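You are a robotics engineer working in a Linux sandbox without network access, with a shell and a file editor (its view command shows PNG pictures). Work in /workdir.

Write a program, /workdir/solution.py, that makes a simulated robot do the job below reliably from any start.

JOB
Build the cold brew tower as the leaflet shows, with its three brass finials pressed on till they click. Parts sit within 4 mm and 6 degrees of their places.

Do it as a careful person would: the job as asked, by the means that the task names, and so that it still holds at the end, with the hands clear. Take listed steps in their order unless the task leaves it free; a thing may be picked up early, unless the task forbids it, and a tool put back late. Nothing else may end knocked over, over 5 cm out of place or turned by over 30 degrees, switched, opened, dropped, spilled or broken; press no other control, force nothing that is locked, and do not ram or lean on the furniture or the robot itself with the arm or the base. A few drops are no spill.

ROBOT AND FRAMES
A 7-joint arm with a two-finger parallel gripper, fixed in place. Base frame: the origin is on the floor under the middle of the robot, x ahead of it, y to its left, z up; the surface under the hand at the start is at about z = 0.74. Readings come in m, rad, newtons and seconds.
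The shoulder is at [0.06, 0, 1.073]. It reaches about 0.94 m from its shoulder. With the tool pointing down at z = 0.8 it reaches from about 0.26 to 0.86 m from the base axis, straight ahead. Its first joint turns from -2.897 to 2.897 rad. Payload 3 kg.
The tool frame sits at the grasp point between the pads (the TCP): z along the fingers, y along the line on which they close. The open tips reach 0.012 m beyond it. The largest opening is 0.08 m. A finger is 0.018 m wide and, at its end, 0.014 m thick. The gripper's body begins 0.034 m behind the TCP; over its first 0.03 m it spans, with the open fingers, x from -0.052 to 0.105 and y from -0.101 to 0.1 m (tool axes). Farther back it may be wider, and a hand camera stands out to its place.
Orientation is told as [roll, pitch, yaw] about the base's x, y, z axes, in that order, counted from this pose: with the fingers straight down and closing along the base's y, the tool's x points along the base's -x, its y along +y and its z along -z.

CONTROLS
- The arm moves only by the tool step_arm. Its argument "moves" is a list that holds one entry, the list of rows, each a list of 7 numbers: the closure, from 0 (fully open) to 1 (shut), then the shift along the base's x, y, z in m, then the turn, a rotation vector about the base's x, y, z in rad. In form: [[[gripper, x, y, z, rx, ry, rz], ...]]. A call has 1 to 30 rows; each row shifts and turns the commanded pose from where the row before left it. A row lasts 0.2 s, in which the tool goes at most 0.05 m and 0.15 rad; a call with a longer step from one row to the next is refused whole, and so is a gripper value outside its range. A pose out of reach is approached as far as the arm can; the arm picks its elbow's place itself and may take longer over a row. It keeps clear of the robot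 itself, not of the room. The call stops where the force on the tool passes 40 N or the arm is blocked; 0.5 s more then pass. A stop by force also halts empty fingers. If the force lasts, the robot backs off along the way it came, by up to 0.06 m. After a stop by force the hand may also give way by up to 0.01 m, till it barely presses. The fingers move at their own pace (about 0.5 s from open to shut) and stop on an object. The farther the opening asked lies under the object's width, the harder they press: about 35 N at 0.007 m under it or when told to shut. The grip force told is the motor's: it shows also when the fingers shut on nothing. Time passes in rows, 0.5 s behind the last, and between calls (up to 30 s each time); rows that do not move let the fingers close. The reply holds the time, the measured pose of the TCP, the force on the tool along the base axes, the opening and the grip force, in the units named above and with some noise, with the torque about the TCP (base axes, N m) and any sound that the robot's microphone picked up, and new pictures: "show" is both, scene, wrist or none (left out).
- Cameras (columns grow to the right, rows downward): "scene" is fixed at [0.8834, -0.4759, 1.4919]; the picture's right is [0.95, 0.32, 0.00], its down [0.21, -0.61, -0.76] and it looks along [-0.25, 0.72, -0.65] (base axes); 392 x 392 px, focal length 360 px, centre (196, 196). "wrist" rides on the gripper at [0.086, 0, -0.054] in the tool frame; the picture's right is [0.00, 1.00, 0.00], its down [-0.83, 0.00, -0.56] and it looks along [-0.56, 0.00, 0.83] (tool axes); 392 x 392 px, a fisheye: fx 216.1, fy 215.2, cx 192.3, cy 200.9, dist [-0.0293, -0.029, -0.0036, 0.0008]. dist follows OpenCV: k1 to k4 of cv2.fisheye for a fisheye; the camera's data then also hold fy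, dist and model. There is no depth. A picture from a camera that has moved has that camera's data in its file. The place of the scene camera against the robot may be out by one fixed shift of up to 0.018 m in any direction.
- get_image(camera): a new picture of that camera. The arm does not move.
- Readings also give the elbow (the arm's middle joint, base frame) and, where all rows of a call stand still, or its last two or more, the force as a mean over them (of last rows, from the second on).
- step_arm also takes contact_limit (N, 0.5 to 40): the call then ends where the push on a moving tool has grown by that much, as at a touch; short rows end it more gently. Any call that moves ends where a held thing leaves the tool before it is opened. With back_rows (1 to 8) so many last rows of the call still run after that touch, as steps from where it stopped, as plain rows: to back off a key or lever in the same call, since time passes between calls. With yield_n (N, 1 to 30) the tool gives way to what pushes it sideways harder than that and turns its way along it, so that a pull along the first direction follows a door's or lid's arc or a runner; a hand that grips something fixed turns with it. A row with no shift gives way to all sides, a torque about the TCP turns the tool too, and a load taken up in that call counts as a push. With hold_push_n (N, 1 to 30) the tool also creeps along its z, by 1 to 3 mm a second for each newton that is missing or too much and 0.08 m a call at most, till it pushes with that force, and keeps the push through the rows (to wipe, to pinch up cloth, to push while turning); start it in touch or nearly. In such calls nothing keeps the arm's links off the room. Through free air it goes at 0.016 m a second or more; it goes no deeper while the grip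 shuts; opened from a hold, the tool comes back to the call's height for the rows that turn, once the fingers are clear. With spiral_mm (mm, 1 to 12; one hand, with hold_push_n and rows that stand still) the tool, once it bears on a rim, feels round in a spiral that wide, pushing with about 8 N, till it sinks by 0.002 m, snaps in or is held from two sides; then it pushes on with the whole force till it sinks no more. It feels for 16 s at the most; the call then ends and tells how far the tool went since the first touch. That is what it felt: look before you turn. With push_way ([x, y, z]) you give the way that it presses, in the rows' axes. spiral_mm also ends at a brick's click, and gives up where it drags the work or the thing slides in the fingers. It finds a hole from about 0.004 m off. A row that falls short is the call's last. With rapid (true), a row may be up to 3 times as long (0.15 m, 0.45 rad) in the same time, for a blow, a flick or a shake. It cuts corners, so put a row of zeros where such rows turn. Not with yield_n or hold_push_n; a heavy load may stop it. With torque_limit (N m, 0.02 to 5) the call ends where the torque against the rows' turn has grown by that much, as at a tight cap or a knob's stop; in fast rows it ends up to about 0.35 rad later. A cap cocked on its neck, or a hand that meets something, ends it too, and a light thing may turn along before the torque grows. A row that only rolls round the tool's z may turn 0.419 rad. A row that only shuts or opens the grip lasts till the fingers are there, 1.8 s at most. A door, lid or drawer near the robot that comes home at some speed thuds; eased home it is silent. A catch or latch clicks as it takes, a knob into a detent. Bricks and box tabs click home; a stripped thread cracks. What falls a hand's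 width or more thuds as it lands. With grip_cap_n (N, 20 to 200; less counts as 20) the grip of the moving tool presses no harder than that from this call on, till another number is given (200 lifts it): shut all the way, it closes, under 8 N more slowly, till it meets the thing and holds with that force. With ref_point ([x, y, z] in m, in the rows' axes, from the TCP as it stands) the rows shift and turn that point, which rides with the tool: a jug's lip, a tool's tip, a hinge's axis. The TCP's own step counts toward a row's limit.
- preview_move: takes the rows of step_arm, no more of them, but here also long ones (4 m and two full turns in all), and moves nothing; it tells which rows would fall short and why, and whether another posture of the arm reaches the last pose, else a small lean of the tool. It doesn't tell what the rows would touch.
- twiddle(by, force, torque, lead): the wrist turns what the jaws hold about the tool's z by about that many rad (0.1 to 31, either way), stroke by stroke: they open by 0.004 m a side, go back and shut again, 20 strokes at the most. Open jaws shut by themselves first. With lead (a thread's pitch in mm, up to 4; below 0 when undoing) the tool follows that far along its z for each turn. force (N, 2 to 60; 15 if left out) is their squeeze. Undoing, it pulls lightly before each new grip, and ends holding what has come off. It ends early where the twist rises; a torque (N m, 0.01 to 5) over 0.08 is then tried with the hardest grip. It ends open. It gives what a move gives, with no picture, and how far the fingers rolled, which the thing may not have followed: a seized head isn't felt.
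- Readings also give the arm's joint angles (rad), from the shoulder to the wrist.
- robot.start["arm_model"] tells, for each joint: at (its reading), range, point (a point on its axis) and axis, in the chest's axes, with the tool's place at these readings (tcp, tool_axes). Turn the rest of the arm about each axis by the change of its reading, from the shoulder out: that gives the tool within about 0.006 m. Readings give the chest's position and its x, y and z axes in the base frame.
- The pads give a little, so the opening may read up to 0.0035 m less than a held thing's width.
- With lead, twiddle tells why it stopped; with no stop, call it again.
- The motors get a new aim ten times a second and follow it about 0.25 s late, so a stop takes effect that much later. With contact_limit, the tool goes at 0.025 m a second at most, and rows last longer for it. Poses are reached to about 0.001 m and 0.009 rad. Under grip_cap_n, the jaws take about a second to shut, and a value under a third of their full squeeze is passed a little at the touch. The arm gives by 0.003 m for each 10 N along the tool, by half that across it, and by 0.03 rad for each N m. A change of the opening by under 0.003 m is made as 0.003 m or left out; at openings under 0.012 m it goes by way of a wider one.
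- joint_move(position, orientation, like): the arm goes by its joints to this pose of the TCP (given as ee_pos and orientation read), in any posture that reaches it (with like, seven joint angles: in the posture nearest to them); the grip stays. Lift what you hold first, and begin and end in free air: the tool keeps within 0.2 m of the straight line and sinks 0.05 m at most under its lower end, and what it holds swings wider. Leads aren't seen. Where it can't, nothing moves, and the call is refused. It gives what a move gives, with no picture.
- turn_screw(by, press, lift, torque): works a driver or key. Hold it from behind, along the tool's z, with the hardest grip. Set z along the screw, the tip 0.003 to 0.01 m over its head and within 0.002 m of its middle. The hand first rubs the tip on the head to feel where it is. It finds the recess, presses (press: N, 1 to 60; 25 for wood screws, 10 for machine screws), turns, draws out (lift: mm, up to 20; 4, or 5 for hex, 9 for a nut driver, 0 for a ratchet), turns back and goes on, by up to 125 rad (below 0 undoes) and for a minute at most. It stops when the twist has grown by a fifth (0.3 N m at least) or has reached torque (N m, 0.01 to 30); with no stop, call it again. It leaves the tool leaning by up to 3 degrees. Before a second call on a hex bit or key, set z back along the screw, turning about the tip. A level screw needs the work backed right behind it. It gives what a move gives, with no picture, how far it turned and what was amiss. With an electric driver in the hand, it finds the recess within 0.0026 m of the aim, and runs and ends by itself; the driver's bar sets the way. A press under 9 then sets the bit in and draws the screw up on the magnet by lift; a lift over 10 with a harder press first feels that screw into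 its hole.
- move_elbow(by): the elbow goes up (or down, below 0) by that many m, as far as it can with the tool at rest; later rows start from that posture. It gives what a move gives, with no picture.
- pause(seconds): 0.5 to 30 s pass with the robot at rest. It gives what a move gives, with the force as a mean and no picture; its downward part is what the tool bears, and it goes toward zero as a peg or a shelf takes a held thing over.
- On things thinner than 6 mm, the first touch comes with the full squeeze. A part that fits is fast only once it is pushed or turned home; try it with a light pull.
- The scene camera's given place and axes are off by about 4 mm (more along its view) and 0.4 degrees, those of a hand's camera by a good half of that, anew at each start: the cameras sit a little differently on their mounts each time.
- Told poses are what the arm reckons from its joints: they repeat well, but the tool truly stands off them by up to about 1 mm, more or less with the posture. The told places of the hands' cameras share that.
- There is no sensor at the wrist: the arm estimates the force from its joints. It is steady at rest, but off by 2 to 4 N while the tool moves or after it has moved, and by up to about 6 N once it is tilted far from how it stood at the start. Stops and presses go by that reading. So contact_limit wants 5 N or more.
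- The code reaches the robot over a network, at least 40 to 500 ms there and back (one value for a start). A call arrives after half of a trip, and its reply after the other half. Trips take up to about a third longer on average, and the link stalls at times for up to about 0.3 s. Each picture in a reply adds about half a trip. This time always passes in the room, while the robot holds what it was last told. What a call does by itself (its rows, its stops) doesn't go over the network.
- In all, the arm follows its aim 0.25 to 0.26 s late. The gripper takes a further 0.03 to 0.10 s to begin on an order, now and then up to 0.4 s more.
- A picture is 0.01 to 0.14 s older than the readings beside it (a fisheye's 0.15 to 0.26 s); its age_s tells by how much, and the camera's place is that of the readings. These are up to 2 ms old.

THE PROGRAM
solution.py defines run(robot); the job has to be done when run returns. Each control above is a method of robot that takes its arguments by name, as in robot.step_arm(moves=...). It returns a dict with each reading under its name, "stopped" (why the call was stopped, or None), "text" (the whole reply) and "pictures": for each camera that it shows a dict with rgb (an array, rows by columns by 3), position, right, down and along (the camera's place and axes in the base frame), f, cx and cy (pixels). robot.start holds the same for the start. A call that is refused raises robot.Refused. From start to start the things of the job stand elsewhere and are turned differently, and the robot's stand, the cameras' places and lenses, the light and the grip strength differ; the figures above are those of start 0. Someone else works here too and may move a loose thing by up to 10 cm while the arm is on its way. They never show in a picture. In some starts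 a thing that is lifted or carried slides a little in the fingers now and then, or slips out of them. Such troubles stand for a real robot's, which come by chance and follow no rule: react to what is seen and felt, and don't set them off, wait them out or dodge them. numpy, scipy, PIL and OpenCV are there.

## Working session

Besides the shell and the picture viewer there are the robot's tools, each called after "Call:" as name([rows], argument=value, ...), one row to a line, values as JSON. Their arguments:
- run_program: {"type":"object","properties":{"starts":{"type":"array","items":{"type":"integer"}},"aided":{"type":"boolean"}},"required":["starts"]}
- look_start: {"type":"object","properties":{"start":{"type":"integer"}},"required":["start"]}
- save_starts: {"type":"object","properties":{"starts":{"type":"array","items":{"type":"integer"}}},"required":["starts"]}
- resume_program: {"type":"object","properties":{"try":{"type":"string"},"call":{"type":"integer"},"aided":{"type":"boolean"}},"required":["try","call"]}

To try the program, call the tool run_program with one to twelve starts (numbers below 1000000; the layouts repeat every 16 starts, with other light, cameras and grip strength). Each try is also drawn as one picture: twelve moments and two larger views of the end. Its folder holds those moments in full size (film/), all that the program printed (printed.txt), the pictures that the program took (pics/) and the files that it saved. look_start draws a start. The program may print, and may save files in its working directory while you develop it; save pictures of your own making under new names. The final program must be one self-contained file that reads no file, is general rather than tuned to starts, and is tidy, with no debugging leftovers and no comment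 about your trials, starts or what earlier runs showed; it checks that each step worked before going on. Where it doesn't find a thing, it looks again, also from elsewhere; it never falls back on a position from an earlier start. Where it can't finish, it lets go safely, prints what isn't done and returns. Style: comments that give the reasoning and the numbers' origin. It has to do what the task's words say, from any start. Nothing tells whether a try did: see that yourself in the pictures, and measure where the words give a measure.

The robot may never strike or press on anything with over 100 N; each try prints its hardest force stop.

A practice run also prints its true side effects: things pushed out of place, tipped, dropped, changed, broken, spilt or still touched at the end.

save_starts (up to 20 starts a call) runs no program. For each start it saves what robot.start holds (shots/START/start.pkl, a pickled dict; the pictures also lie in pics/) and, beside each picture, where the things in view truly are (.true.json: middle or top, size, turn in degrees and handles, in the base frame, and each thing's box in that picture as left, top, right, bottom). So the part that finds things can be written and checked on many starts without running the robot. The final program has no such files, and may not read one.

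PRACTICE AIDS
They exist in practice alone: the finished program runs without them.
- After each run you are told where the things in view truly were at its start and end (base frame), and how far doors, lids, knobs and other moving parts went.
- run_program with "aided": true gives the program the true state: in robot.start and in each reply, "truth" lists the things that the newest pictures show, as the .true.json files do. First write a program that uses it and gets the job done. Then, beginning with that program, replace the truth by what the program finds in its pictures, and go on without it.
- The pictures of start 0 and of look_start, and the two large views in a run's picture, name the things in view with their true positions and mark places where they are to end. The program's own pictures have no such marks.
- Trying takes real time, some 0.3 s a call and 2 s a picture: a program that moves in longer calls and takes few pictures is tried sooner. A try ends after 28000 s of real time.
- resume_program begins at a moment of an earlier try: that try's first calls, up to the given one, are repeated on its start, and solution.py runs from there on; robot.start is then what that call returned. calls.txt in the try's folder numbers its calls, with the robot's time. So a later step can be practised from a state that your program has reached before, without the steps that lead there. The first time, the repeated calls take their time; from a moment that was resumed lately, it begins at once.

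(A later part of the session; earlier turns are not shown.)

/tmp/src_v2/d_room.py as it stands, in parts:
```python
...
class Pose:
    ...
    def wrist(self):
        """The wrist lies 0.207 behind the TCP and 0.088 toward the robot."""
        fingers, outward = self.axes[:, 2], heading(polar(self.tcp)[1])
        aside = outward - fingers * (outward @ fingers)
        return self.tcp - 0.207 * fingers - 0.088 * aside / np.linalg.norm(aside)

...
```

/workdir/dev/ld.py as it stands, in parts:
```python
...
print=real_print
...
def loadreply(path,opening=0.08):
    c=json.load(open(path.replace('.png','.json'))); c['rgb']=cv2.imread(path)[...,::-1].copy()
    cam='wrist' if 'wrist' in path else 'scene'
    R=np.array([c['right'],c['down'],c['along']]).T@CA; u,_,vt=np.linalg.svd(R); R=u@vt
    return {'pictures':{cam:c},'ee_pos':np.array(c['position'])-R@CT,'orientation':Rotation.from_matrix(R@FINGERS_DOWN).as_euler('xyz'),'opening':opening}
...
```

```bash
cd /workdir; cp solution.py dev/solution_v9d_final.py; ls runs/046_start143 runs/046_start143/film; ls runs/046_start143/pics | wc -l; sed -n 1,110p runs/046_start143/calls.txt | cut -c1-220
```

```text
runs/046_start143:
calls.txt
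film
film.png
pics
printed.txt
solution.py

runs/046_start143/film:
00_0s.png
01_37s.png
02_84s.png
03_132s.png
04_195s.png
05_256s.png
06_365s.png
07_457s.png
08_653s.png
09_936s.png
10_1039s.png
11_1207s.png
306
1 5.5 s step_arm
2 7.9 s step_arm
3 10.4 s step_arm
4 12.9 s step_arm
5 15.3 s step_arm
6 18.4 s step_arm
7 21.4 s step_arm
8 24.5 s step_arm
9 27.6 s step_arm
10 30.6 s step_arm
11 37.3 s step_arm
12 38.7 s step_arm
13 42.0 s step_arm
14 45.2 s step_arm
15 48.5 s step_arm
16 51.8 s step_arm
17 75.2 s step_arm
18 76.8 s step_arm
19 79.2 s step_arm
20 83.8 s step_arm
21 85.0 s step_arm
22 89.2 s step_arm
23 90.7 s joint_move
24 91.9 s step_arm
25 96.1 s step_arm
26 97.5 s joint_move
27 98.7 s step_arm
28 104.2 s step_arm
29 105.4 s step_arm
30 116.8 s step_arm
31 119.4 s step_arm
32 123.1 s step_arm
33 124.3 s step_arm
34 127.2 s step_arm
35 129.5 s step_arm
36 132.3 s step_arm
37 134.8 s step_arm
38 136.6 s step_arm
39 138.1 s step_arm
40 139.6 s step_arm
41 143.6 s step_arm
42 144.7 s step_arm
43 148.5 s step_arm
44 149.9 s joint_move
45 151.5 s step_arm
46 153.3 s step_arm
47 154.1 s step_arm
48 155.7 s step_arm
49 157.5 s step_arm
50 158.3 s step_arm
51 159.9 s step_arm
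52 161.7 s step_arm
53 162.5 s step_arm
54 173.9 s step_arm
55 175.1 s step_arm
56 176.8 s step_arm
57 180.8 s step_arm
58 182.2 s step_arm
59 185.5 s step_arm
60 187.9 s step_arm
61 190.8 s step_arm
62 192.0 s step_arm
63 193.4 s step_arm
64 195.4 s step_arm
65 202.6 s step_arm
66 204.8 s step_arm
67 207.3 s step_arm
68 208.7 s step_arm
69 224.7 s step_arm
70 226.3 s step_arm
71 229.1 s step_arm
72 231.8 s step_arm
73 233.2 s step_arm
74 235.3 s step_arm
75 242.4 s step_arm
76 243.7 s step_arm
77 245.1 s step_arm
78 248.7 s step_arm
79 250.2 s joint_move
80 251.8 s step_arm
81 256.4 s step_arm
82 257.5 s joint_move
83 258.8 s step_arm
84 266.2 s step_arm
85 267.4 s step_arm
86 274.8 s step_arm
87 276.0 s step_arm
88 283.6 s step_arm
89 284.9 s step_arm
90 290.7 s step_arm
91 291.8 s joint_move
92 293.4 s step_arm
93 295.4 s step_arm
94 296.6 s step_arm
95 306.1 s step_arm
96 307.3 s step_arm
97 309.1 s joint_move
98 310.3 s step_arm
99 318.7 s step_arm
100 319.9 s step_arm
101 327.3 s step_arm
102 328.5 s step_arm
103 335.5 s step_arm
104 336.7 s step_arm
105 342.9 s step_arm
106 344.5 s joint_move
107 345.7 s step_arm
108 352.8 s step_arm
109 354.0 s step_arm
110 364.8 s step_arm
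```

View /workdir/runs/046_start143/film.png

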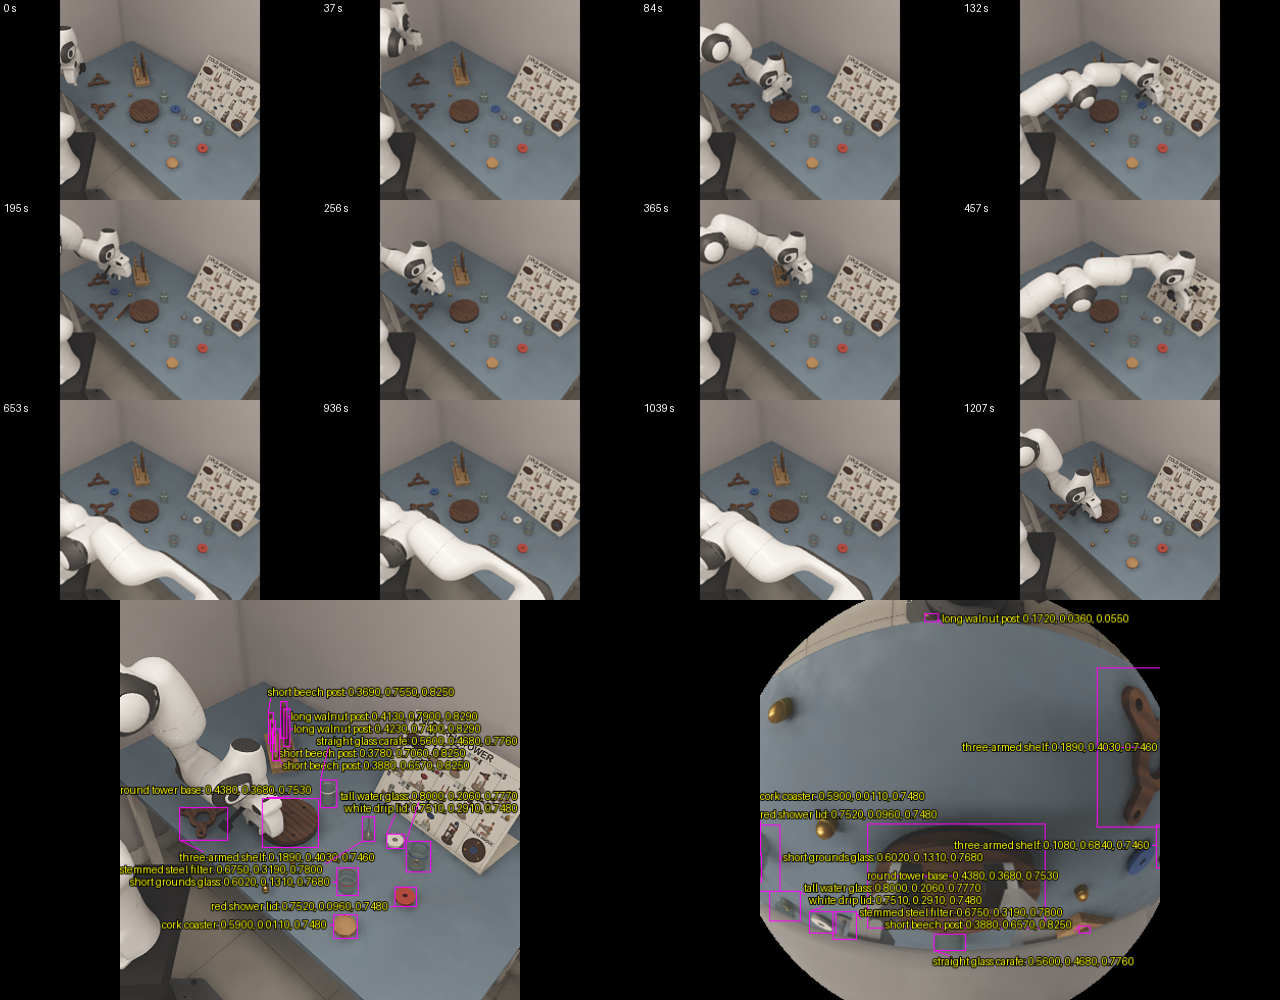

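```bash
cd /workdir && ls runs/046_start143/pics | grep png | sed -n 22,60p | tr '\n' ' '; cat dev/mont.py; python3 - <<'E'
import glob,json,sys
sys.path.insert(0,'/workdir/dev')
from ld import *
fs=sorted(glob.glob('/workdir/runs/046_start143/pics/*wrist.png'))
for f in fs[24:48]:
    r=loadreply(f); print(f[-13:],r['ee_pos'].round(3).tolist(),np.round(r['orientation'],2))
E
```

```text
039_wrist.png 042_wrist.png 045_wrist.png 048_wrist.png 049_wrist.png 050_wrist.png 051_wrist.png 053_wrist.png 055_wrist.png 065_wrist.png 069_wrist.png 072_wrist.png 075_wrist.png 076_wrist.png 078_wrist.png 085_wrist.png 088_wrist.png 091_wrist.png 094_wrist.png 095_wrist.png 097_wrist.png 105_wrist.png 109_wrist.png 111_wrist.png 114_wrist.png 116_wrist.png 120_wrist.png 122_wrist.png 127_wrist.png 129_wrist.png 132_wrist.png 134_wrist.png 137_wrist.png 140_wrist.png 145_wrist.png 147_wrist.png 150_wrist.png 154_wrist.png 157_wrist.png import sys,cv2,numpy as np
def mont(files,out,cols=4,scale=1.0):
    ims=[]
    for f in files:
        im=cv2.imread(f) if isinstance(f,str) else f
        im=cv2.resize(im,None,fx=scale,fy=scale,interpolation=cv2.INTER_CUBIC)
        if isinstance(f,str): cv2.putText(im,f.split('/')[-1],(3,14),0,0.5,(0,255,255),1)
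        ims.append(im)
    h=max(i.shape[0] for i in ims); w=max(i.shape[1] for i in ims)
    ims=[np.pad(i,((0,h-i.shape[0]),(0,w-i.shape[1]),(0,0))) for i in ims]
    while len(ims)%cols: ims.append(np.zeros_like(ims[0]))
    cv2.imwrite(out,np.vstack([np.hstack(ims[i:i+cols]) for i in range(0,len(ims),cols)]))
if __name__=='__main__':
    mont(sys.argv[4:],sys.argv[1],int(sys.argv[2]),float(sys.argv[3]))
049_wrist.png [0.641, 0.395, 0.84] [ 0.   -0.    0.59]
050_wrist.png [0.717, 0.447, 0.839] [ 0.   -0.    0.59]
051_wrist.png [0.713, 0.445, 0.78] [-0.   -0.    0.59]
053_wrist.png [0.674, 0.418, 0.78] [-0.   -0.    0.59]
055_wrist.png [0.674, 0.418, 0.759] [-0.   -0.    0.59]
065_wrist.png [0.239, 0.547, 0.772] [-0.   -0.    1.25]
069_wrist.png [0.239, 0.548, 0.759] [-0.   -0.    1.25]
072_wrist.png [0.238, 0.547, 0.793] [ 0.   -0.    1.25]
075_wrist.png [0.43, 0.689, 0.957] [ 0.   -0.    1.08]
076_wrist.png [0.433, 0.689, 0.957] [ 0.   -0.    1.08]
078_wrist.png [0.434, 0.69, 0.878] [ 0.   -0.    1.09]
085_wrist.png [0.282, 0.438, 0.961] [-0.  -0.   1.1]
088_wrist.png [0.279, 0.383, 0.84] [ 0.   -0.   -0.51]
091_wrist.png [0.39, 0.322, 0.84] [ 0.    0.   -0.51]
094_wrist.png [0.31, 0.356, 0.795] [ 0.   -0.26  1.07]
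095_wrist.png [0.292, 0.321, 0.794] [ 0.   -0.26  1.07]
097_wrist.png [0.291, 0.321, 0.756] [ 0.   -0.27  1.07]
105_wrist.png [0.413, 0.225, 0.962] [ 0.   -0.    0.57]
109_wrist.png [0.263, 0.312, 0.962] [ 0.01 -0.01  0.99]
111_wrist.png [0.584, 0.225, 0.962] [0.   0.   0.41]
114_wrist.png [0.449, 0.459, 0.962] [-0.   -0.    0.86]
116_wrist.png [0.179, 0.459, 0.962] [-0.   -0.01  1.31]
120_wrist.png [0.12, 0.36, 0.932] [-0.    0.    1.41]
122_wrist.png [0.141, 0.485, 0.932] [-0.    0.    1.41]
```

```bash
cd /workdir/runs/046_start143/pics && python3 /workdir/dev/mont.py /workdir/v/a.png 4 0.85 085_wrist.png 088_wrist.png 091_wrist.png 094_wrist.png 095_wrist.png 097_wrist.png 105_wrist.png 109_wrist.png; cd ../../046_start146; python3 - <<'E'
import glob,json,sys
sys.path.insert(0,'/workdir/dev')
from ld import *
fs=sorted(glob.glob('/workdir/runs/046_start146/pics/*wrist.png'))
print(len(fs))
rows=[(f[-13:-10],loadreply(f)) for f in fs]
last=max(i for i,(n,r) in enumerate(rows) if r['ee_pos'][2]<0.77)
for n,r in rows[last-6:last+8]: print(n,r['ee_pos'].round(3).tolist(),np.round(r['orientation'],2))
E
```

```text
264
512 [0.522, 0.509, 0.754] [0.   0.01 0.83]
518 [0.575, 0.329, 1.047] [-0.    0.01  0.57]
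521 [0.576, 0.329, 1.026] [-0.    0.01  0.57]
524 [0.575, 0.328, 1.072] [-0.    0.01  0.57]
531 [0.842, 0.122, 0.789] [0.01 0.   0.15]
532 [0.759, 0.109, 0.789] [0.01 0.   0.15]
534 [0.76, 0.109, 0.754] [0.01 0.   0.15]
540 [0.677, 0.282, 0.95] [0.   0.   0.42]
543 [0.551, 0.452, 0.99] [ 0.   -0.01  1.76]
545 [0.526, 0.576, 0.84] [ 0.   -0.    1.76]
547 [0.777, 0.282, 0.949] [-0.   -0.    0.38]
549 [0.627, 0.368, 0.994] [-0.   -0.    0.58]
551 [0.627, 0.195, 0.95] [-0.   -0.    0.34]
553 [0.814, 0.239, 0.949] [-0.   -0.    0.31]
```

View /workdir/v/a.png

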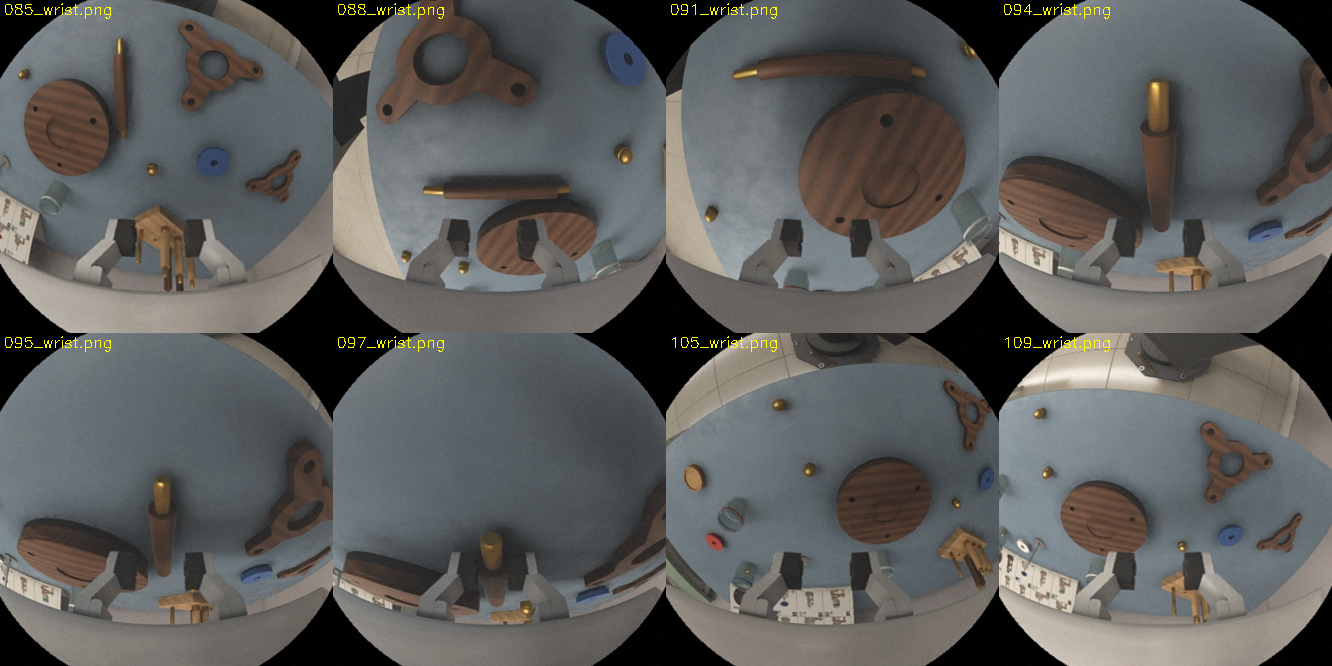

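View /workdir/runs/046_start146/film.png

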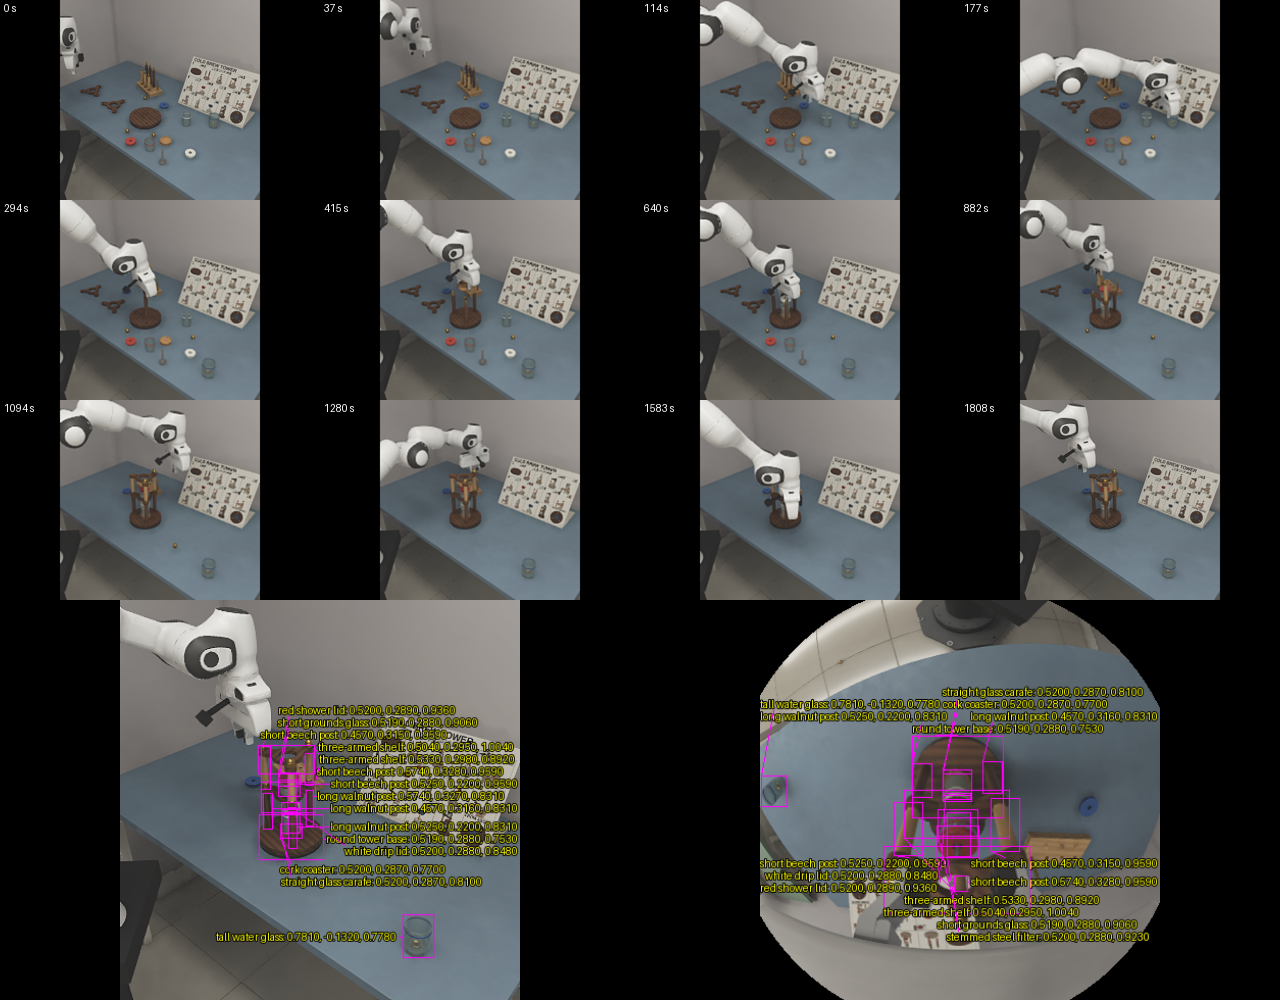

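```bash
cd /workdir && cat > solution.py <<'E'
def run(robot):
    r = robot.start
    print(r["clock"], r["ee_pos"], r["orientation"], r["opening"], r.get("stopped"), r.get("heard"))
    for i in range(8):
        r = robot.get_image(camera="scene")
        print(r.get("clock"))
E
sed -n 385,400p runs/046_start146/calls.txt; grep -n "" runs/046_start146/calls.txt | awk '$2>1095 && $2<1200' | head -50; ls runs/046_start146/pics | grep png | awk -F_ '$1>500 && $1<560' | tr '\n' ' '
```

```text
385 886.7 s step_arm
386 887.5 s step_arm
387 889.8 s step_arm
388 890.6 s step_arm
389 892.3 s step_arm
390 893.5 s step_arm
391 894.7 s step_arm
392 898.1 s step_arm
393 898.9 s step_arm
394 900.6 s step_arm
395 903.4 s step_arm
396 904.2 s step_arm
397 908.9 s step_arm
398 911.3 s step_arm
399 913.0 s step_arm
400 916.8 s step_arm
487:487 1096.1 s step_arm
488:488 1098.5 s step_arm
489:489 1103.6 s step_arm
490:490 1105.0 s joint_move
491:491 1106.3 s step_arm
492:492 1108.4 s step_arm
493:493 1110.8 s step_arm
494:494 1118.0 s step_arm
495:495 1119.4 s step_arm
496:496 1123.2 s step_arm
497:497 1124.6 s step_arm
498:498 1129.4 s step_arm
499:499 1131.4 s step_arm
500:500 1135.0 s step_arm
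501:501 1136.2 s step_arm
502:502 1140.1 s step_arm
503:503 1141.3 s step_arm
504:504 1144.4 s step_arm
505:505 1145.6 s step_arm
506:506 1151.5 s step_arm
507:507 1153.2 s step_arm
508:508 1158.6 s step_arm
509:509 1160.3 s joint_move
510:510 1162.3 s step_arm
511:511 1167.0 s step_arm
512:512 1168.2 s step_arm
513:513 1176.3 s step_arm
514:514 1177.3 s step_arm
515:515 1178.5 s step_arm
516:516 1183.5 s step_arm
517:517 1184.9 s joint_move
518:518 1186.1 s step_arm
519:519 1195.3 s step_arm
501_wrist.png 508_wrist.png 510_wrist.png 512_wrist.png 518_wrist.png 521_wrist.png 524_wrist.png 531_wrist.png 532_wrist.png 534_wrist.png 540_wrist.png 543_wrist.png 545_wrist.png 547_wrist.png 549_wrist.png 551_wrist.png 553_wrist.png 555_wrist.png 557_wrist.png 
```

Call:
resume_program(try="046_start143", call=75)

```text
start 143: the program ran to its end; ended at 244 s after 8 calls; force stops 0; side effects: none; picture: runs/047_start143/film.png
truly, at the start (base frame, m): round tower base middle [0.438, 0.368, 0.753], turned -45.0 degrees; long walnut post middle [0.413, 0.79, 0.829], turned -79.0 degrees; short beech post middle [0.369, 0.755, 0.825], turned -79.0 degrees; long walnut post middle [0.423, 0.74, 0.829], turned -79.0 degrees; short beech post middle [0.378, 0.706, 0.825], turned -79.0 degrees; long walnut post middle [0.432, 0.691, 0.829], turned -79.0 degrees; short beech post middle [0.388, 0.657, 0.825], turned -79.0 degrees; three-armed shelf middle [0.195, 0.401, 0.746], turned -58.0 degrees; three-armed shelf middle [0.108, 0.684, 0.746], turned 11.0 degrees; cork coaster middle [0.59, 0.011, 0.748], turned -46.0 degrees; straight glass carafe middle [0.56, 0.468, 0.776], turned -23.0 degrees; white drip lid middle [0.751, 0.291, 0.748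], turned -126.0 degrees; short grounds glass middle [0.602, 0.131, 0.768], turned 50.0 degrees; stemmed steel filter middle [0.675, 0.319, 0.78], turned -37.0 degrees; red shower lid middle [0.752, 0.096, 0.748], turned -62.0 degrees; tall water glass middle [0.8, 0.206, 0.777], turned 69.0 degrees
truly, at the end (base frame, m): round tower base middle [0.438, 0.368, 0.753], turned -45.0 degrees; three-armed shelf middle [0.189, 0.403, 0.746], turned -55.0 degrees; three-armed shelf middle [0.108, 0.684, 0.746], turned 11.0 degrees; cork coaster middle [0.59, 0.011, 0.748], turned -46.0 degrees; straight glass carafe middle [0.56, 0.468, 0.776], turned -23.0 degrees; white drip lid middle [0.751, 0.291, 0.748], turned -126.0 degrees; short grounds glass middle [0.602, 0.131, 0.768], turned 50.0 degrees; stemmed steel filter middle [0.675, 0.319, 0.78], turned -37.0 degrees; red shower lid middle [0.752, 0.096, 0.748], turned -62.0 degrees; tall water glass middle [0.8, 0.206, 0.777], turned 69.0 degrees; blue water lid middle [0.237, 0.548, 0.748], turned 140.0 degrees; brass finial middle [0.385, 0.124, 0.752], turned -74.0 degrees; brass finial middle [0.455, 0.218, 0.752], turned 53.0 degrees
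242.4 [0.3136, 0.2263, 0.9847] [-0.011, 1.196, 0.73] 0.0 stopped in row 28: the held thing left the tool; the commanded pose is now the measured one thud
None
None
None
None
None
None
None
None
```

```bash
cd /workdir && cp dev/solution_v9d_final.py solution.py; cd runs/047_start143/pics && ls | head -20 && python3 /workdir/dev/mont.py /workdir/v/a.png 3 1.0 $(ls *scene.png | sed -n '1p;2p;3p;4p;6p;8p'); sed -n 200,352p /workdir/src/d_room.py
```

```text
102_scene.json
102_scene.png
103_scene.json
103_scene.png
104_scene.json
104_scene.png
105_scene.json
105_scene.png
106_scene.json
106_scene.png
107_scene.json
107_scene.png
108_scene.json
108_scene.png
109_scene.json
109_scene.png
            x, y, r, bottom, top = cylinders[near | (cylinders[:, 4] > TABLE + 0.1)].T[:, :, None].astype(np.float32)
            out = np.hypot(points[:, 0] - x, points[:, 1] - y) - r
            over = np.maximum(points[:, 2] - top, bottom - points[:, 2])
            gaps = np.hypot(np.maximum(out, 0), np.maximum(over, 0)) + np.minimum(np.maximum(out, over), 0)
            least = (gaps - radii).min(initial=least)
        return least

    def shaft(self, pose, rise, balls, cylinders):
        """Least clearance on the way straight up from a pose."""
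        if not pose.possible() or not pose.moved(rise * UP).possible():
            return -1.0
        least = 1.0
        for lift in np.linspace(0, rise, 2 + int(rise / 0.02)):
            least = min(least, self.clearance(pose.moved(lift * UP), balls, cylinders))
            if least < 0:
                break
        return least

    def risk(self, start, goal, held, cylinders):
        """What a fall of the held part between two poses may cost: more from high
        up, and most over other things or the table's edge."""
        points = np.array([pose.tcp + pose.axes @ held.middle for pose in [start] + sweep(start, goal)])
        gaps = np.minimum(distance_to(points, cylinders), self.from_edge(points) - 0.03) - held.shape.radius
        return apart(start.tcp, goal.tcp) * (ramp(gaps, 0.015, -0.005).mean() + max(start.tcp[2], goal.tcp[2]) - TABLE)

    def stopover(self, start, goal, held, balls, cylinders):
        """A pose as low as the start, near the goal, by way of which the held part
        runs less risk than on the direct way; None if there is none."""
        ring = [facing(goal.at_height(start.tcp[2]).tcp + r * way, goal.twist, goal.pitch)
                for r in (0.17, 0.22, 0.28) for way in heading(np.arange(24) * np.pi / 12)]
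        risks = [(self.risk(start, pose, held, cylinders) + self.risk(pose, goal, held, cylinders), pose)
                 for pose in ring if pose.possible() and apart(pose.tcp, start.tcp) > 0.05]
        direct = self.risk(start, goal, held, cylinders)
        for risk, pose in sorted(risks, key=lambda option: option[0]):
            if risk < direct - 0.005 and self.shaft(pose, max(goal.tcp[2] - pose.tcp[2], 0), balls, cylinders) > 0.025:
                return pose
        return None

    def route(self, start, goal, balls, cylinders):
        """Legs of poses from start to goal: up, across and down, as low as is
        safe, and bowed toward the robot if the tower is in the way."""
        ends = [(pose, min(self.clearance(pose, balls, cylinders), 0.02)) for pose in (start, goal)]

        def spare(pose, slack):
            # 25 mm are wanted in passing; near the ends, what the ends allow.
            wanted = min([0.025 + self.caution]
                         + [gap - 0.002 + 0.3 * (apart(pose.tcp, end.tcp) + 0.1 * abs(wrap(pose.yaw - end.yaw)))
                            for end, gap in ends])
            return self.clearance(pose, balls, cylinders, slack) - wanted

        lowest, best = max(start.tcp[2], goal.tcp[2]), (-np.inf, None)
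        far = apart(start.tcp, goal.tcp) > 0.11
        slacks = SWAY, DRIFT if far or abs(start.twist - goal.twist) > 0.3 else SWAY, SWAY
        if far:
            lowest = max(lowest, passing_height(start, balls), passing_height(goal, balls))
        options = product(np.arange(lowest, max(lowest, 1.25) + 0.01, 0.025), (0, 0.12, 0.3))    # the tower ends at 1.1
        for height, bow in sorted(options, key=lambda option: option[0] + 0.6 * option[1]):
            high = start.at_height(height), goal.at_height(height)
            legs = [sweep(start, high[0]), sweep(*high, bow), sweep(high[1], goal)]
            worst = np.inf
            for pose, slack in ((pose, slack) for leg, slack in zip(legs, slacks) for pose in leg):
                worst = min(worst, spare(pose, slack))
                if worst < best[0]:
                    break
            if worst >= 0:
                return legs
            best = max(best, (worst, legs), key=lambda b: b[0])
        if best[0] < -0.012:
            raise Trouble("no clear way for the hand")
        return best[1]


def passing_height(pose, balls):
    """Loose parts may be moved unseen, so long ways lead over the tallest (0.08)."""
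    return TABLE + 0.09 - (balls[:, :3] @ pose.axes[2]).min()


def sweep(start, goal, bow=0.0):
    """Poses round the shoulder from start to goal, 2.5 cm or 0.1 rad apart."""
    first, last = (np.array([*polar(end.tcp), end.tcp[2], end.twist, end.pitch, end.roll]) for end in (start, goal))
    change = np.abs(last - first)
    length = np.linalg.norm(change[:3] * [1, max(first[0], last[0]), 1]) + 2 * bow
    count = int(np.ceil(max(length / 0.025, (change[1] + change[3:].sum()) / 0.1) - 1e-6))
    poses = []
    for share in np.arange(1, count + 1) / max(count, 1):
        r, azimuth, z, twist, pitch, roll = first + share * (last - first)
        r = max(r - bow * np.sin(np.pi * share), min(r, 0.36))
        poses.append(Pose(heading(azimuth) * r + [*SHOULDER[:2], z], azimuth + twist, pitch, roll).within_reach())
    return poses


@dataclass(frozen=True)
class Grip:
    """How the tool stands to a part while that is upright.  arm is, for a shelf,
    the angle of the gripped arm from the tool's yaw.  Round parts are taken at
    their middle, or with the TCP a little behind it; a lying one maybe lower
    down than usual, or with the tool rolled round it."""
    kind: str
    pitch: float
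    arm: float = 0.0
    behind: float = 0.0
    lower: float = 0.0
    roll: float = 0.0

    @property
    def opening(self):
        """5 mm a side to come straight down with, for which rolled jaws open wider."""
        return SHAPES[self.kind].width + 0.010 + 0.028 * abs(self.roll)

    @property
    def hold(self):
        """Height of the pads' middle over the part's foot: as low as the fingertips
        may go, with the end that is nearer to the palm still 3 mm from it."""
        shape, cos, sin = SHAPES[self.kind], np.cos(self.pitch), abs(np.sin(self.pitch))
        by_palm = [(top if cos > 0 else bottom) - (0.035 - r * sin) / cos for _, _, r, bottom, top in shape.solid]
        return (max if cos > 0 else min)(shape.tips + tips_under_pads(self.pitch) - self.lower, *by_palm)

    def pose(self, part, yaw):
        """The tool's pose for this grip on the part."""
        pads = part.point([0, 0, self.hold]) + self.behind * heading(yaw)
        pose = Pose(pads, yaw, self.pitch + lean_toward(part, yaw), self.roll)
        if part.lying:    # the fingertips, 0.015 thick, stay 1 mm over what it lies on
            tips = tips_under_pads(pose.pitch) * np.cos(self.roll) + (self.opening / 2 + 0.015) * abs(np.sin(self.roll))
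            back = UP - np.tan(self.roll) * heading(yaw + np.pi / 2)
            pose = pose.moved(max(part.lowest + 0.001 + tips - pose.tcp[2], 0) * back)
        if self.kind == "shelf":
            pose = pose.moved(0.053 * heading(yaw + self.arm))    # between the ring and the arm's hole
        return pose.moved(-0.003 * pose.axes[:, 2])    # the middle of the pads lies so far beyond the TCP

    def poses(self, part):
        """From all sides that the part allows; for a round one every 10 degrees."""
        if part.lying:
            yaws = part.yaw + np.array([0, np.pi])
        elif self.kind == "shelf":
            yaws = part.yaw + THIRDS - self.arm
        else:
            yaws = polar(part.at)[1] + np.arange(-10, 20) * np.pi / 18
        return [self.pose(part, yaw) for yaw in yaws]


def tips_under_pads(pitch):
    """The fingertips end 0.0097 beyond the middle of the pads and are 0.018 wide."""
    return 0.0097 * abs(np.cos(pitch)) + 0.009 * abs(np.sin(pitch))


def lean_toward(part, yaw):
    """The pitch that a tool with this yaw needs to follow a lying part's lean."""
    return np.arctan2(part.axes[:, 2] @ heading(yaw), part.axes[2, 2]) if part.lying else 0.0


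def in_tool(part, tcp, axes):
    return replace(part, at=(part.at - tcp) @ axes, axes=axes.T @ part.axes)
```

View /workdir/v/a.png

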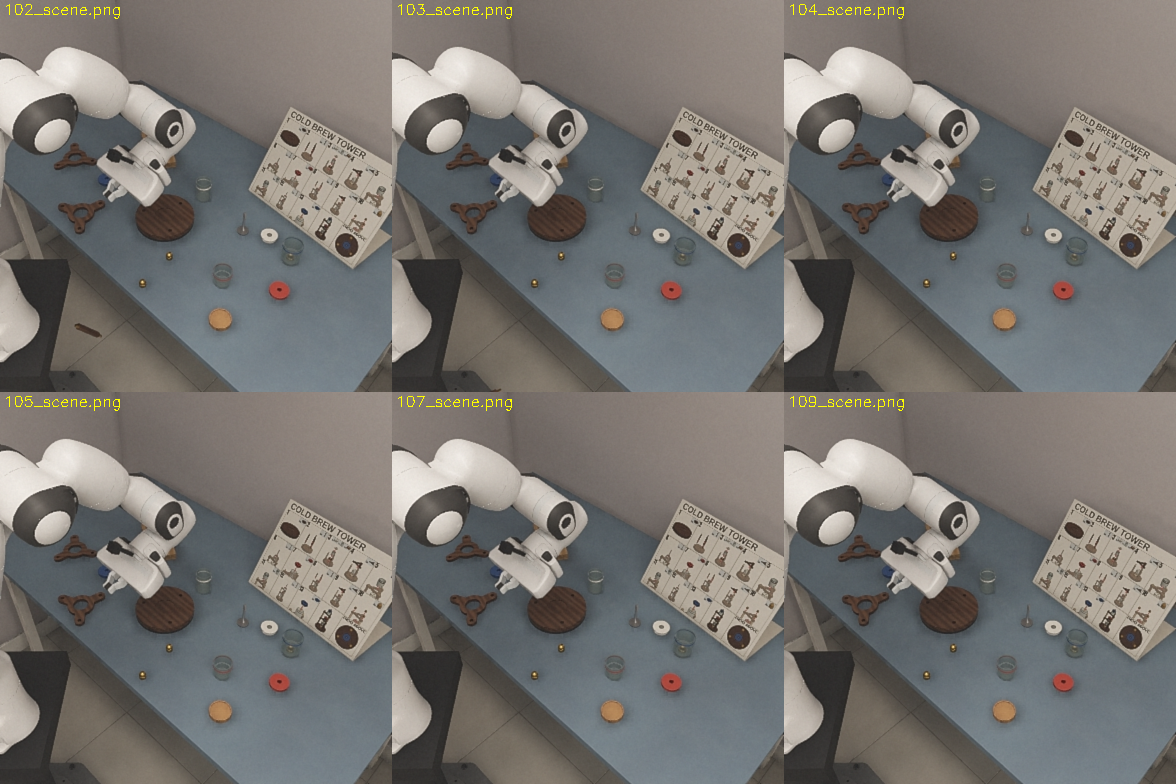

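```bash
cd /workdir && cat > solution.py <<'E'
def run(robot):
    r = robot.start
    print(r["clock"], r["ee_pos"], r["orientation"], r["opening"], r.get("stopped"), r.get("heard"))
    for i in range(12):
        r = robot.get_image(camera="scene")
        if i > 5:
            robot.pause(seconds=0.5)
E
sed -n 498,512p runs/046_start146/calls.txt
```

```text
498 1129.4 s step_arm
499 1131.4 s step_arm
500 1135.0 s step_arm
501 1136.2 s step_arm
502 1140.1 s step_arm
503 1141.3 s step_arm
504 1144.4 s step_arm
505 1145.6 s step_arm
506 1151.5 s step_arm
507 1153.2 s step_arm
508 1158.6 s step_arm
509 1160.3 s joint_move
510 1162.3 s step_arm
511 1167.0 s step_arm
512 1168.2 s step_arm
```

Call:
resume_program(try="046_start146", call=506)

```text
start 146: the program ran to its end; ended at 1159 s after 18 calls; force stops 0; side effects: tower finial2 on the floor; picture: runs/048_start146/film.png
truly, at the start (base frame, m): round tower base middle [0.519, 0.288, 0.753], turned -54.0 degrees; long walnut post middle [0.538, 0.714, 0.829], turned -63.0 degrees; short beech post middle [0.505, 0.669, 0.825], turned -63.0 degrees; long walnut post middle [0.561, 0.67, 0.829], turned -63.0 degrees; short beech post middle [0.527, 0.625, 0.825], turned -63.0 degrees; long walnut post middle [0.583, 0.625, 0.829], turned -63.0 degrees; short beech post middle [0.55, 0.58, 0.825], turned -63.0 degrees; three-armed shelf middle [0.34, 0.452, 0.746], turned -51.0 degrees; three-armed shelf middle [0.154, 0.63, 0.746], turned 90.0 degrees; cork coaster middle [0.617, 0.089, 0.748], turned -31.0 degrees; straight glass carafe middle [0.743, 0.229, 0.776], turned 93.0 degrees; white drip lid middle [0.725, -0.008, 0.748], turned -163.0 degrees; short grounds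 glass middle [0.536, 0.045, 0.768], turned -50.0 degrees; stemmed steel filter middle [0.591, -0.047, 0.78], turned -123.0 degrees; red shower lid middle [0.442, 0.095, 0.748], turned -20.0 degrees; tall water glass middle [0.887, 0.202, 0.777], turned -87.0 degrees
truly, at the end (base frame, m): round tower base middle [0.519, 0.288, 0.753], turned -54.0 degrees; long walnut post middle [0.457, 0.316, 0.831], turned -81.0 degrees; short beech post middle [0.457, 0.315, 0.959], turned -81.0 degrees; long walnut post middle [0.574, 0.327, 0.831], turned -119.0 degrees; short beech post middle [0.574, 0.328, 0.959], turned -104.0 degrees; long walnut post middle [0.525, 0.22, 0.831], turned -108.0 degrees; short beech post middle [0.525, 0.22, 0.959], turned -108.0 degrees; three-armed shelf middle [0.533, 0.298, 0.892], turned -54.0 degrees; three-armed shelf middle [0.504, 0.295, 1.004], turned 65.0 degrees; cork coaster middle [0.52, 0.287, 0.77], turned 27.0 degrees; straight glass carafe middle [0.52, 0.287, 0.81], turned 118.0 degrees; white drip lid middle [0.52, 0.288, 0.848], turned -115.0 degrees; short grounds glass middle [0.519, 0.288, 0.906], turned -24.0 degrees; stemmed steel filter middle [0.52, 0.288, 0.923], turned -87.0 degrees; red shower lid middle [0.52, 0.289, 0.936], turned -2.0 degrees; tall water glass middle [0.781, -0.132, 0.778], turned -112.0 degrees
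1151.5 [0.4061, 0.2801, 1.0695] [-0.003, -0.003, 0.686] 0.0299 None None
```

Call:
resume_program(try="046_start146", call=502)

```text
start 146: the program ran to its end; ended at 1148 s after 18 calls; force stops 0; side effects: tower finial2 on the floor; picture: runs/049_start146/film.png
truly, at the start (base frame, m): round tower base middle [0.519, 0.288, 0.753], turned -54.0 degrees; long walnut post middle [0.538, 0.714, 0.829], turned -63.0 degrees; short beech post middle [0.505, 0.669, 0.825], turned -63.0 degrees; long walnut post middle [0.561, 0.67, 0.829], turned -63.0 degrees; short beech post middle [0.527, 0.625, 0.825], turned -63.0 degrees; long walnut post middle [0.583, 0.625, 0.829], turned -63.0 degrees; short beech post middle [0.55, 0.58, 0.825], turned -63.0 degrees; three-armed shelf middle [0.34, 0.452, 0.746], turned -51.0 degrees; three-armed shelf middle [0.154, 0.63, 0.746], turned 90.0 degrees; cork coaster middle [0.617, 0.089, 0.748], turned -31.0 degrees; straight glass carafe middle [0.743, 0.229, 0.776], turned 93.0 degrees; white drip lid middle [0.725, -0.008, 0.748], turned -163.0 degrees; short grounds glass middle [0.536, 0.045, 0.768], turned -50.0 degrees; stemmed steel filter middle [0.591, -0.047, 0.78], turned -123.0 degrees; red shower lid middle [0.442, 0.095, 0.748], turned -20.0 degrees; tall water glass middle [0.887, 0.202, 0.777], turned -87.0 degrees
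truly, at the end (base frame, m): round tower base middle [0.519, 0.288, 0.753], turned -54.0 degrees; long walnut post middle [0.457, 0.316, 0.831], turned -81.0 degrees; short beech post middle [0.457, 0.315, 0.959], turned -81.0 degrees; long walnut post middle [0.574, 0.327, 0.831], turned -119.0 degrees; short beech post middle [0.574, 0.328, 0.959], turned -104.0 degrees; long walnut post middle [0.525, 0.22, 0.831], turned -108.0 degrees; short beech post middle [0.525, 0.22, 0.959], turned -108.0 degrees; three-armed shelf middle [0.533, 0.298, 0.892], turned -54.0 degrees; three-armed shelf middle [0.504, 0.295, 1.004], turned 65.0 degrees; cork coaster middle [0.52, 0.287, 0.77], turned 27.0 degrees; straight glass carafe middle [0.52, 0.287, 0.81], turned 118.0 degrees; white drip lid middle [0.52, 0.288, 0.848], turned -115.0 degrees; short grounds glass middle [0.519, 0.288, 0.906], turned -24.0 degrees; red shower lid middle [0.52, 0.289, 0.936], turned -2.0 degrees; tall water glass middle [0.781, -0.132, 0.778], turned -112.0 degrees; brass valve needle middle [0.606, 0.58, 0.798], turned -63.0 degrees
1140.1 [0.7124, 0.4469, 0.9499] [-0.003, 0.0, 0.604] 0.0299 None None
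```

```bash
cd /workdir && cat runs/046_start146/pics/534_wrist.json | head -c 900; echo; ls runs/046_start146/pics | grep -c png; ls runs/046_start146/pics | tail -2; ls runs/049_start146/pics | head -3; sed -n 470,502p runs/046_start146/calls.txt | tr '\n' ';'
```

```text
{"position": [0.6748, 0.0962, 0.8079], "right": [-0.1493, 0.9888, 0.0069], "down": [0.8201, 0.1199, 0.5594], "along": [0.5523, 0.0891, -0.8288], "f": 216.1, "cx": 192.3, "cy": 200.9, "fy": 215.2, "dist": [-0.0293, -0.029, -0.0036, 0.0008], "model": "fisheye", "age_s": 0.187}
265
773_wrist.json
773_wrist.png
556_scene.json
556_scene.png
557_scene.json
470 1059.3 s step_arm;471 1060.8 s step_arm;472 1063.0 s step_arm;473 1063.8 s step_arm;474 1065.7 s step_arm;475 1066.9 s step_arm;476 1069.0 s step_arm;477 1070.6 s step_arm;478 1071.6 s step_arm;479 1076.1 s step_arm;480 1079.9 s step_arm;481 1082.8 s step_arm;482 1084.8 s step_arm;483 1086.2 s step_arm;484 1088.1 s step_arm;485 1093.5 s step_arm;486 1094.7 s step_arm;487 1096.1 s step_arm;488 1098.5 s step_arm;489 1103.6 s step_arm;490 1105.0 s joint_move;491 1106.3 s step_arm;492 1108.4 s step_arm;493 1110.8 s step_arm;494 1118.0 s step_arm;495 1119.4 s step_arm;496 1123.2 s step_arm;497 1124.6 s step_arm;498 1129.4 s step_arm;499 1131.4 s step_arm;500 1135.0 s step_arm;501 1136.2 s step_arm;502 1140.1 s step_arm;
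```

Call:
resume_program(try="046_start146", call=483)

```text
start 146: the program ran to its end; ended at 1094 s after 18 calls; force stops 0; side effects: tower finial2 is still touched; picture: runs/050_start146/film.png
truly, at the start (base frame, m): round tower base middle [0.519, 0.288, 0.753], turned -54.0 degrees; long walnut post middle [0.538, 0.714, 0.829], turned -63.0 degrees; short beech post middle [0.505, 0.669, 0.825], turned -63.0 degrees; long walnut post middle [0.561, 0.67, 0.829], turned -63.0 degrees; short beech post middle [0.527, 0.625, 0.825], turned -63.0 degrees; long walnut post middle [0.583, 0.625, 0.829], turned -63.0 degrees; short beech post middle [0.55, 0.58, 0.825], turned -63.0 degrees; three-armed shelf middle [0.34, 0.452, 0.746], turned -51.0 degrees; three-armed shelf middle [0.154, 0.63, 0.746], turned 90.0 degrees; cork coaster middle [0.617, 0.089, 0.748], turned -31.0 degrees; straight glass carafe middle [0.743, 0.229, 0.776], turned 93.0 degrees; white drip lid middle [0.725, -0.008, 0.748], turned -163.0 degrees; short grounds glass middle [0.536, 0.045, 0.768], turned -50.0 degrees; stemmed steel filter middle [0.591, -0.047, 0.78], turned -123.0 degrees; red shower lid middle [0.442, 0.095, 0.748], turned -20.0 degrees; tall water glass middle [0.887, 0.202, 0.777], turned -87.0 degrees
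truly, at the end (base frame, m): round tower base middle [0.519, 0.288, 0.753], turned -54.0 degrees; long walnut post middle [0.457, 0.316, 0.831], turned -81.0 degrees; short beech post middle [0.457, 0.315, 0.959], turned -81.0 degrees; long walnut post middle [0.574, 0.327, 0.831], turned -119.0 degrees; short beech post middle [0.574, 0.328, 0.959], turned -104.0 degrees; long walnut post middle [0.525, 0.22, 0.831], turned -108.0 degrees; short beech post middle [0.525, 0.22, 0.959], turned -108.0 degrees; three-armed shelf middle [0.533, 0.298, 0.892], turned -54.0 degrees; cork coaster middle [0.52, 0.287, 0.77], turned 27.0 degrees; straight glass carafe middle [0.52, 0.287, 0.81], turned 118.0 degrees; white drip lid middle [0.52, 0.288, 0.848], turned -115.0 degrees; short grounds glass middle [0.519, 0.288, 0.906], turned -24.0 degrees; red shower lid middle [0.52, 0.289, 0.936], turned -2.0 degrees; tall water glass middle [0.781, -0.132, 0.778], turned -112.0 degrees; blue water lid middle [0.4, 0.608, 0.748], turned 104.0 degrees; brass finial middle [0.759, 0.109, 0.752], turned -132.0 degrees
1086.2 [0.7592, 0.1083, 0.7544] [0.007, 0.004, 0.15] 0.0189 None None
```

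Call:
resume_program(try="046_start146", call=485)

```text
start 146: the program ran to its end; ended at 1104 s after 18 calls; force stops 0; side effects: tower finial2 is still touched; picture: runs/051_start146/film.png
truly, at the start (base frame, m): round tower base middle [0.519, 0.288, 0.753], turned -54.0 degrees; long walnut post middle [0.538, 0.714, 0.829], turned -63.0 degrees; short beech post middle [0.505, 0.669, 0.825], turned -63.0 degrees; long walnut post middle [0.561, 0.67, 0.829], turned -63.0 degrees; short beech post middle [0.527, 0.625, 0.825], turned -63.0 degrees; long walnut post middle [0.583, 0.625, 0.829], turned -63.0 degrees; short beech post middle [0.55, 0.58, 0.825], turned -63.0 degrees; three-armed shelf middle [0.34, 0.452, 0.746], turned -51.0 degrees; three-armed shelf middle [0.154, 0.63, 0.746], turned 90.0 degrees; cork coaster middle [0.617, 0.089, 0.748], turned -31.0 degrees; straight glass carafe middle [0.743, 0.229, 0.776], turned 93.0 degrees; white drip lid middle [0.725, -0.008, 0.748], turned -163.0 degrees; short grounds glass middle [0.536, 0.045, 0.768], turned -50.0 degrees; stemmed steel filter middle [0.591, -0.047, 0.78], turned -123.0 degrees; red shower lid middle [0.442, 0.095, 0.748], turned -20.0 degrees; tall water glass middle [0.887, 0.202, 0.777], turned -87.0 degrees
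truly, at the end (base frame, m): round tower base middle [0.519, 0.288, 0.753], turned -54.0 degrees; long walnut post middle [0.457, 0.316, 0.831], turned -81.0 degrees; short beech post middle [0.457, 0.315, 0.959], turned -81.0 degrees; long walnut post middle [0.574, 0.327, 0.831], turned -119.0 degrees; short beech post middle [0.574, 0.328, 0.959], turned -104.0 degrees; long walnut post middle [0.525, 0.22, 0.831], turned -108.0 degrees; short beech post middle [0.525, 0.22, 0.959], turned -108.0 degrees; three-armed shelf middle [0.533, 0.298, 0.892], turned -54.0 degrees; three-armed shelf middle [0.504, 0.295, 1.004], turned 65.0 degrees; cork coaster middle [0.52, 0.287, 0.77], turned 27.0 degrees; straight glass carafe middle [0.52, 0.287, 0.81], turned 118.0 degrees; white drip lid middle [0.52, 0.288, 0.848], turned -115.0 degrees; short grounds glass middle [0.519, 0.288, 0.906], turned -24.0 degrees; stemmed steel filter middle [0.52, 0.288, 0.923], turned -87.0 degrees; red shower lid middle [0.52, 0.289, 0.936], turned -2.0 degrees; tall water glass middle [0.781, -0.132, 0.778], turned -112.0 degrees
1095.7 [0.5136, 0.4505, 1.047] [0.005, 0.004, 0.778] 0.0189 None None
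```

```bash
cd /workdir && cp dev/solution_v9d_final.py solution.py; cd dev; grep -l "stopover\|risk" *.py; cat $(grep -l "stopover" t*.py | head -2); grep -n "class Shape" -A40 ../src/a_shapes.py | head -70
```

```text
solution_v8b_final.py
solution_v9d_final.py
t44.py
from mc import *
tiles=[]
for d in RUNS[:16:2][:6]:
    B=world(d,'coaster'); im=np.full((440,440,3),255,np.uint8); s=450
    px=lambda p:(int(370-p[1]*s),int(450-p[0]*s))
    yy,xx=np.indices(im.shape[:2]); P=np.stack([(450-yy)/s,(370-xx)/s,np.full(yy.shape,TABLE)],-1)
    im[B.room.from_edge(P)>0]=(250,240,230)
    for x,y,r,b,t in cylinders_of(B.parts): cv2.circle(im,px((x,y)),max(int(r*s),1),(0,0,0),1)
    for i,name in enumerate(('coaster','carafe','white lid','lower shelf','grounds glass','filter','red lid','upper shelf','water glass','blue lid')):
        B=world(d,name); step=[s_ for s_ in B.steps if s_.name==name][0]; seat=step.seat(B.tower)
        p,g,pose=B.planner.plan(loose(step.kind,B.parts),B.parts,step,seat); B.parts.remove(p); held=in_tool(p,pose.tcp,pose.axes); cyl=cylinders_of(B.parts); balls=hand_balls(p.shape.width,held)
        goal=B.planner.seat_pose(g,step,seat,cyl)[1].moved((step.gates[0]+HOVER+slide_of(p))*UP).within_reach(); start=pose.moved(lift_for(p)*UP)
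        low=max(start.tcp[2],passing_height(start,balls),passing_height(goal,balls)); t=time.time()
        via=B.room.stopover(start.at_height(low),goal,held,balls,cyl); t=time.time()-t
        legs=[sum(B.room.route(a,b,balls,cyl),[]) for a,b in (((start,via),(via,goal)) if via else ((start,goal),))]
        col=tuple(int(c) for c in cv2.applyColorMap(np.uint8([[i*25]]),cv2.COLORMAP_JET)[0,0]*.8)
        pts=[px(q.tcp+q.axes@held.middle) for q in [start]+sum(legs,[])]; cv2.polylines(im,[np.array(pts)],False,col,1,cv2.LINE_AA); cv2.putText(im,str(i),pts[0],0,.4,col)
        if via: cv2.circle(im,px(via.tcp+via.axes@held.middle),3,col,-1)
        if via and max(q.tcp[2] for q in legs[0])>low+.01: print(d[-2:],name,'leg 1 rises',round(max(q.tcp[2] for q in legs[0])-low,3))
    tiles.append(im)
print(t)
cv2.imwrite('/tmp/f.png',np.vstack([np.hstack(tiles[i:i+3]) for i in (0,3)]))
85:class Shape:
86-    """What a kind of part looks like, what room it takes and how it is held."""
87-    height: float
88-    solid: list          # upright cylinders (x, y, r, bottom, top)
89-    edges: list = ()     # sharp edges, as (points, tangents)
90-    walls: list = ()     # cylinders (x, y, r, bottom, top) seen by their sides
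91-    domes: list = ()     # half balls (x, y, r, z of the middle)
92-    width: float = 0.0   # between the pads
93-    tips: float = 0.0    # height of the fingertips over the part's foot
94-    clear: bool = False  # glass hides nothing behind it
95-    lies: tuple = ()     # the leans at which it can lie on its side; flat parts do not
96-    fallen: object = None    # the shape that it then shows, if that is another
97-
98-    @property
99-    def overlap(self):
100-        """How far the fingers reach down it, and so how far it can slide and still be held."""
101-        return self.height - self.tips
102-
103-    @property
104-    def radius(self):
105-        return max(np.hypot(x, y) + r for x, y, r, _, _ in self.solid)
106-
107-    def outline(self, eye):
108-        """Points and tangents of all edges and silhouettes seen from eye."""
109-        curves = list(self.edges)
110-        for x, y, r, bottom, top in self.walls:
111-            toward = np.arctan2(eye[1] - y, eye[0] - x)
112-            if apart(eye, (x, y)) > 1.3 * r:
113-                aside = np.arccos(r / apart(eye, (x, y)))
114-                for side in heading([toward - aside, toward + aside]) * r + [x, y, 0]:
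115-                    curves.append(segment(side + bottom * UP, side + top * UP))
116-        for x, y, r, z in self.domes:
117-            sight = eye - [x, y, z]
118-            distance = np.linalg.norm(sight)
119-            axes = np.linalg.svd(sight[None])[2][[1, 2, 0]]
120-            points, tangents = ring(r * np.sqrt(1 - (r / distance) ** 2), 0)
121-            points = points @ axes + sight * (r / distance) ** 2
122-            upper = points[:, 2] > 0
123-            curves.append((points[upper] + [x, y, z], tangents[upper] @ axes))
124-        return np.vstack([c[0] for c in curves]), np.vstack([c[1] for c in curves])
125-
```

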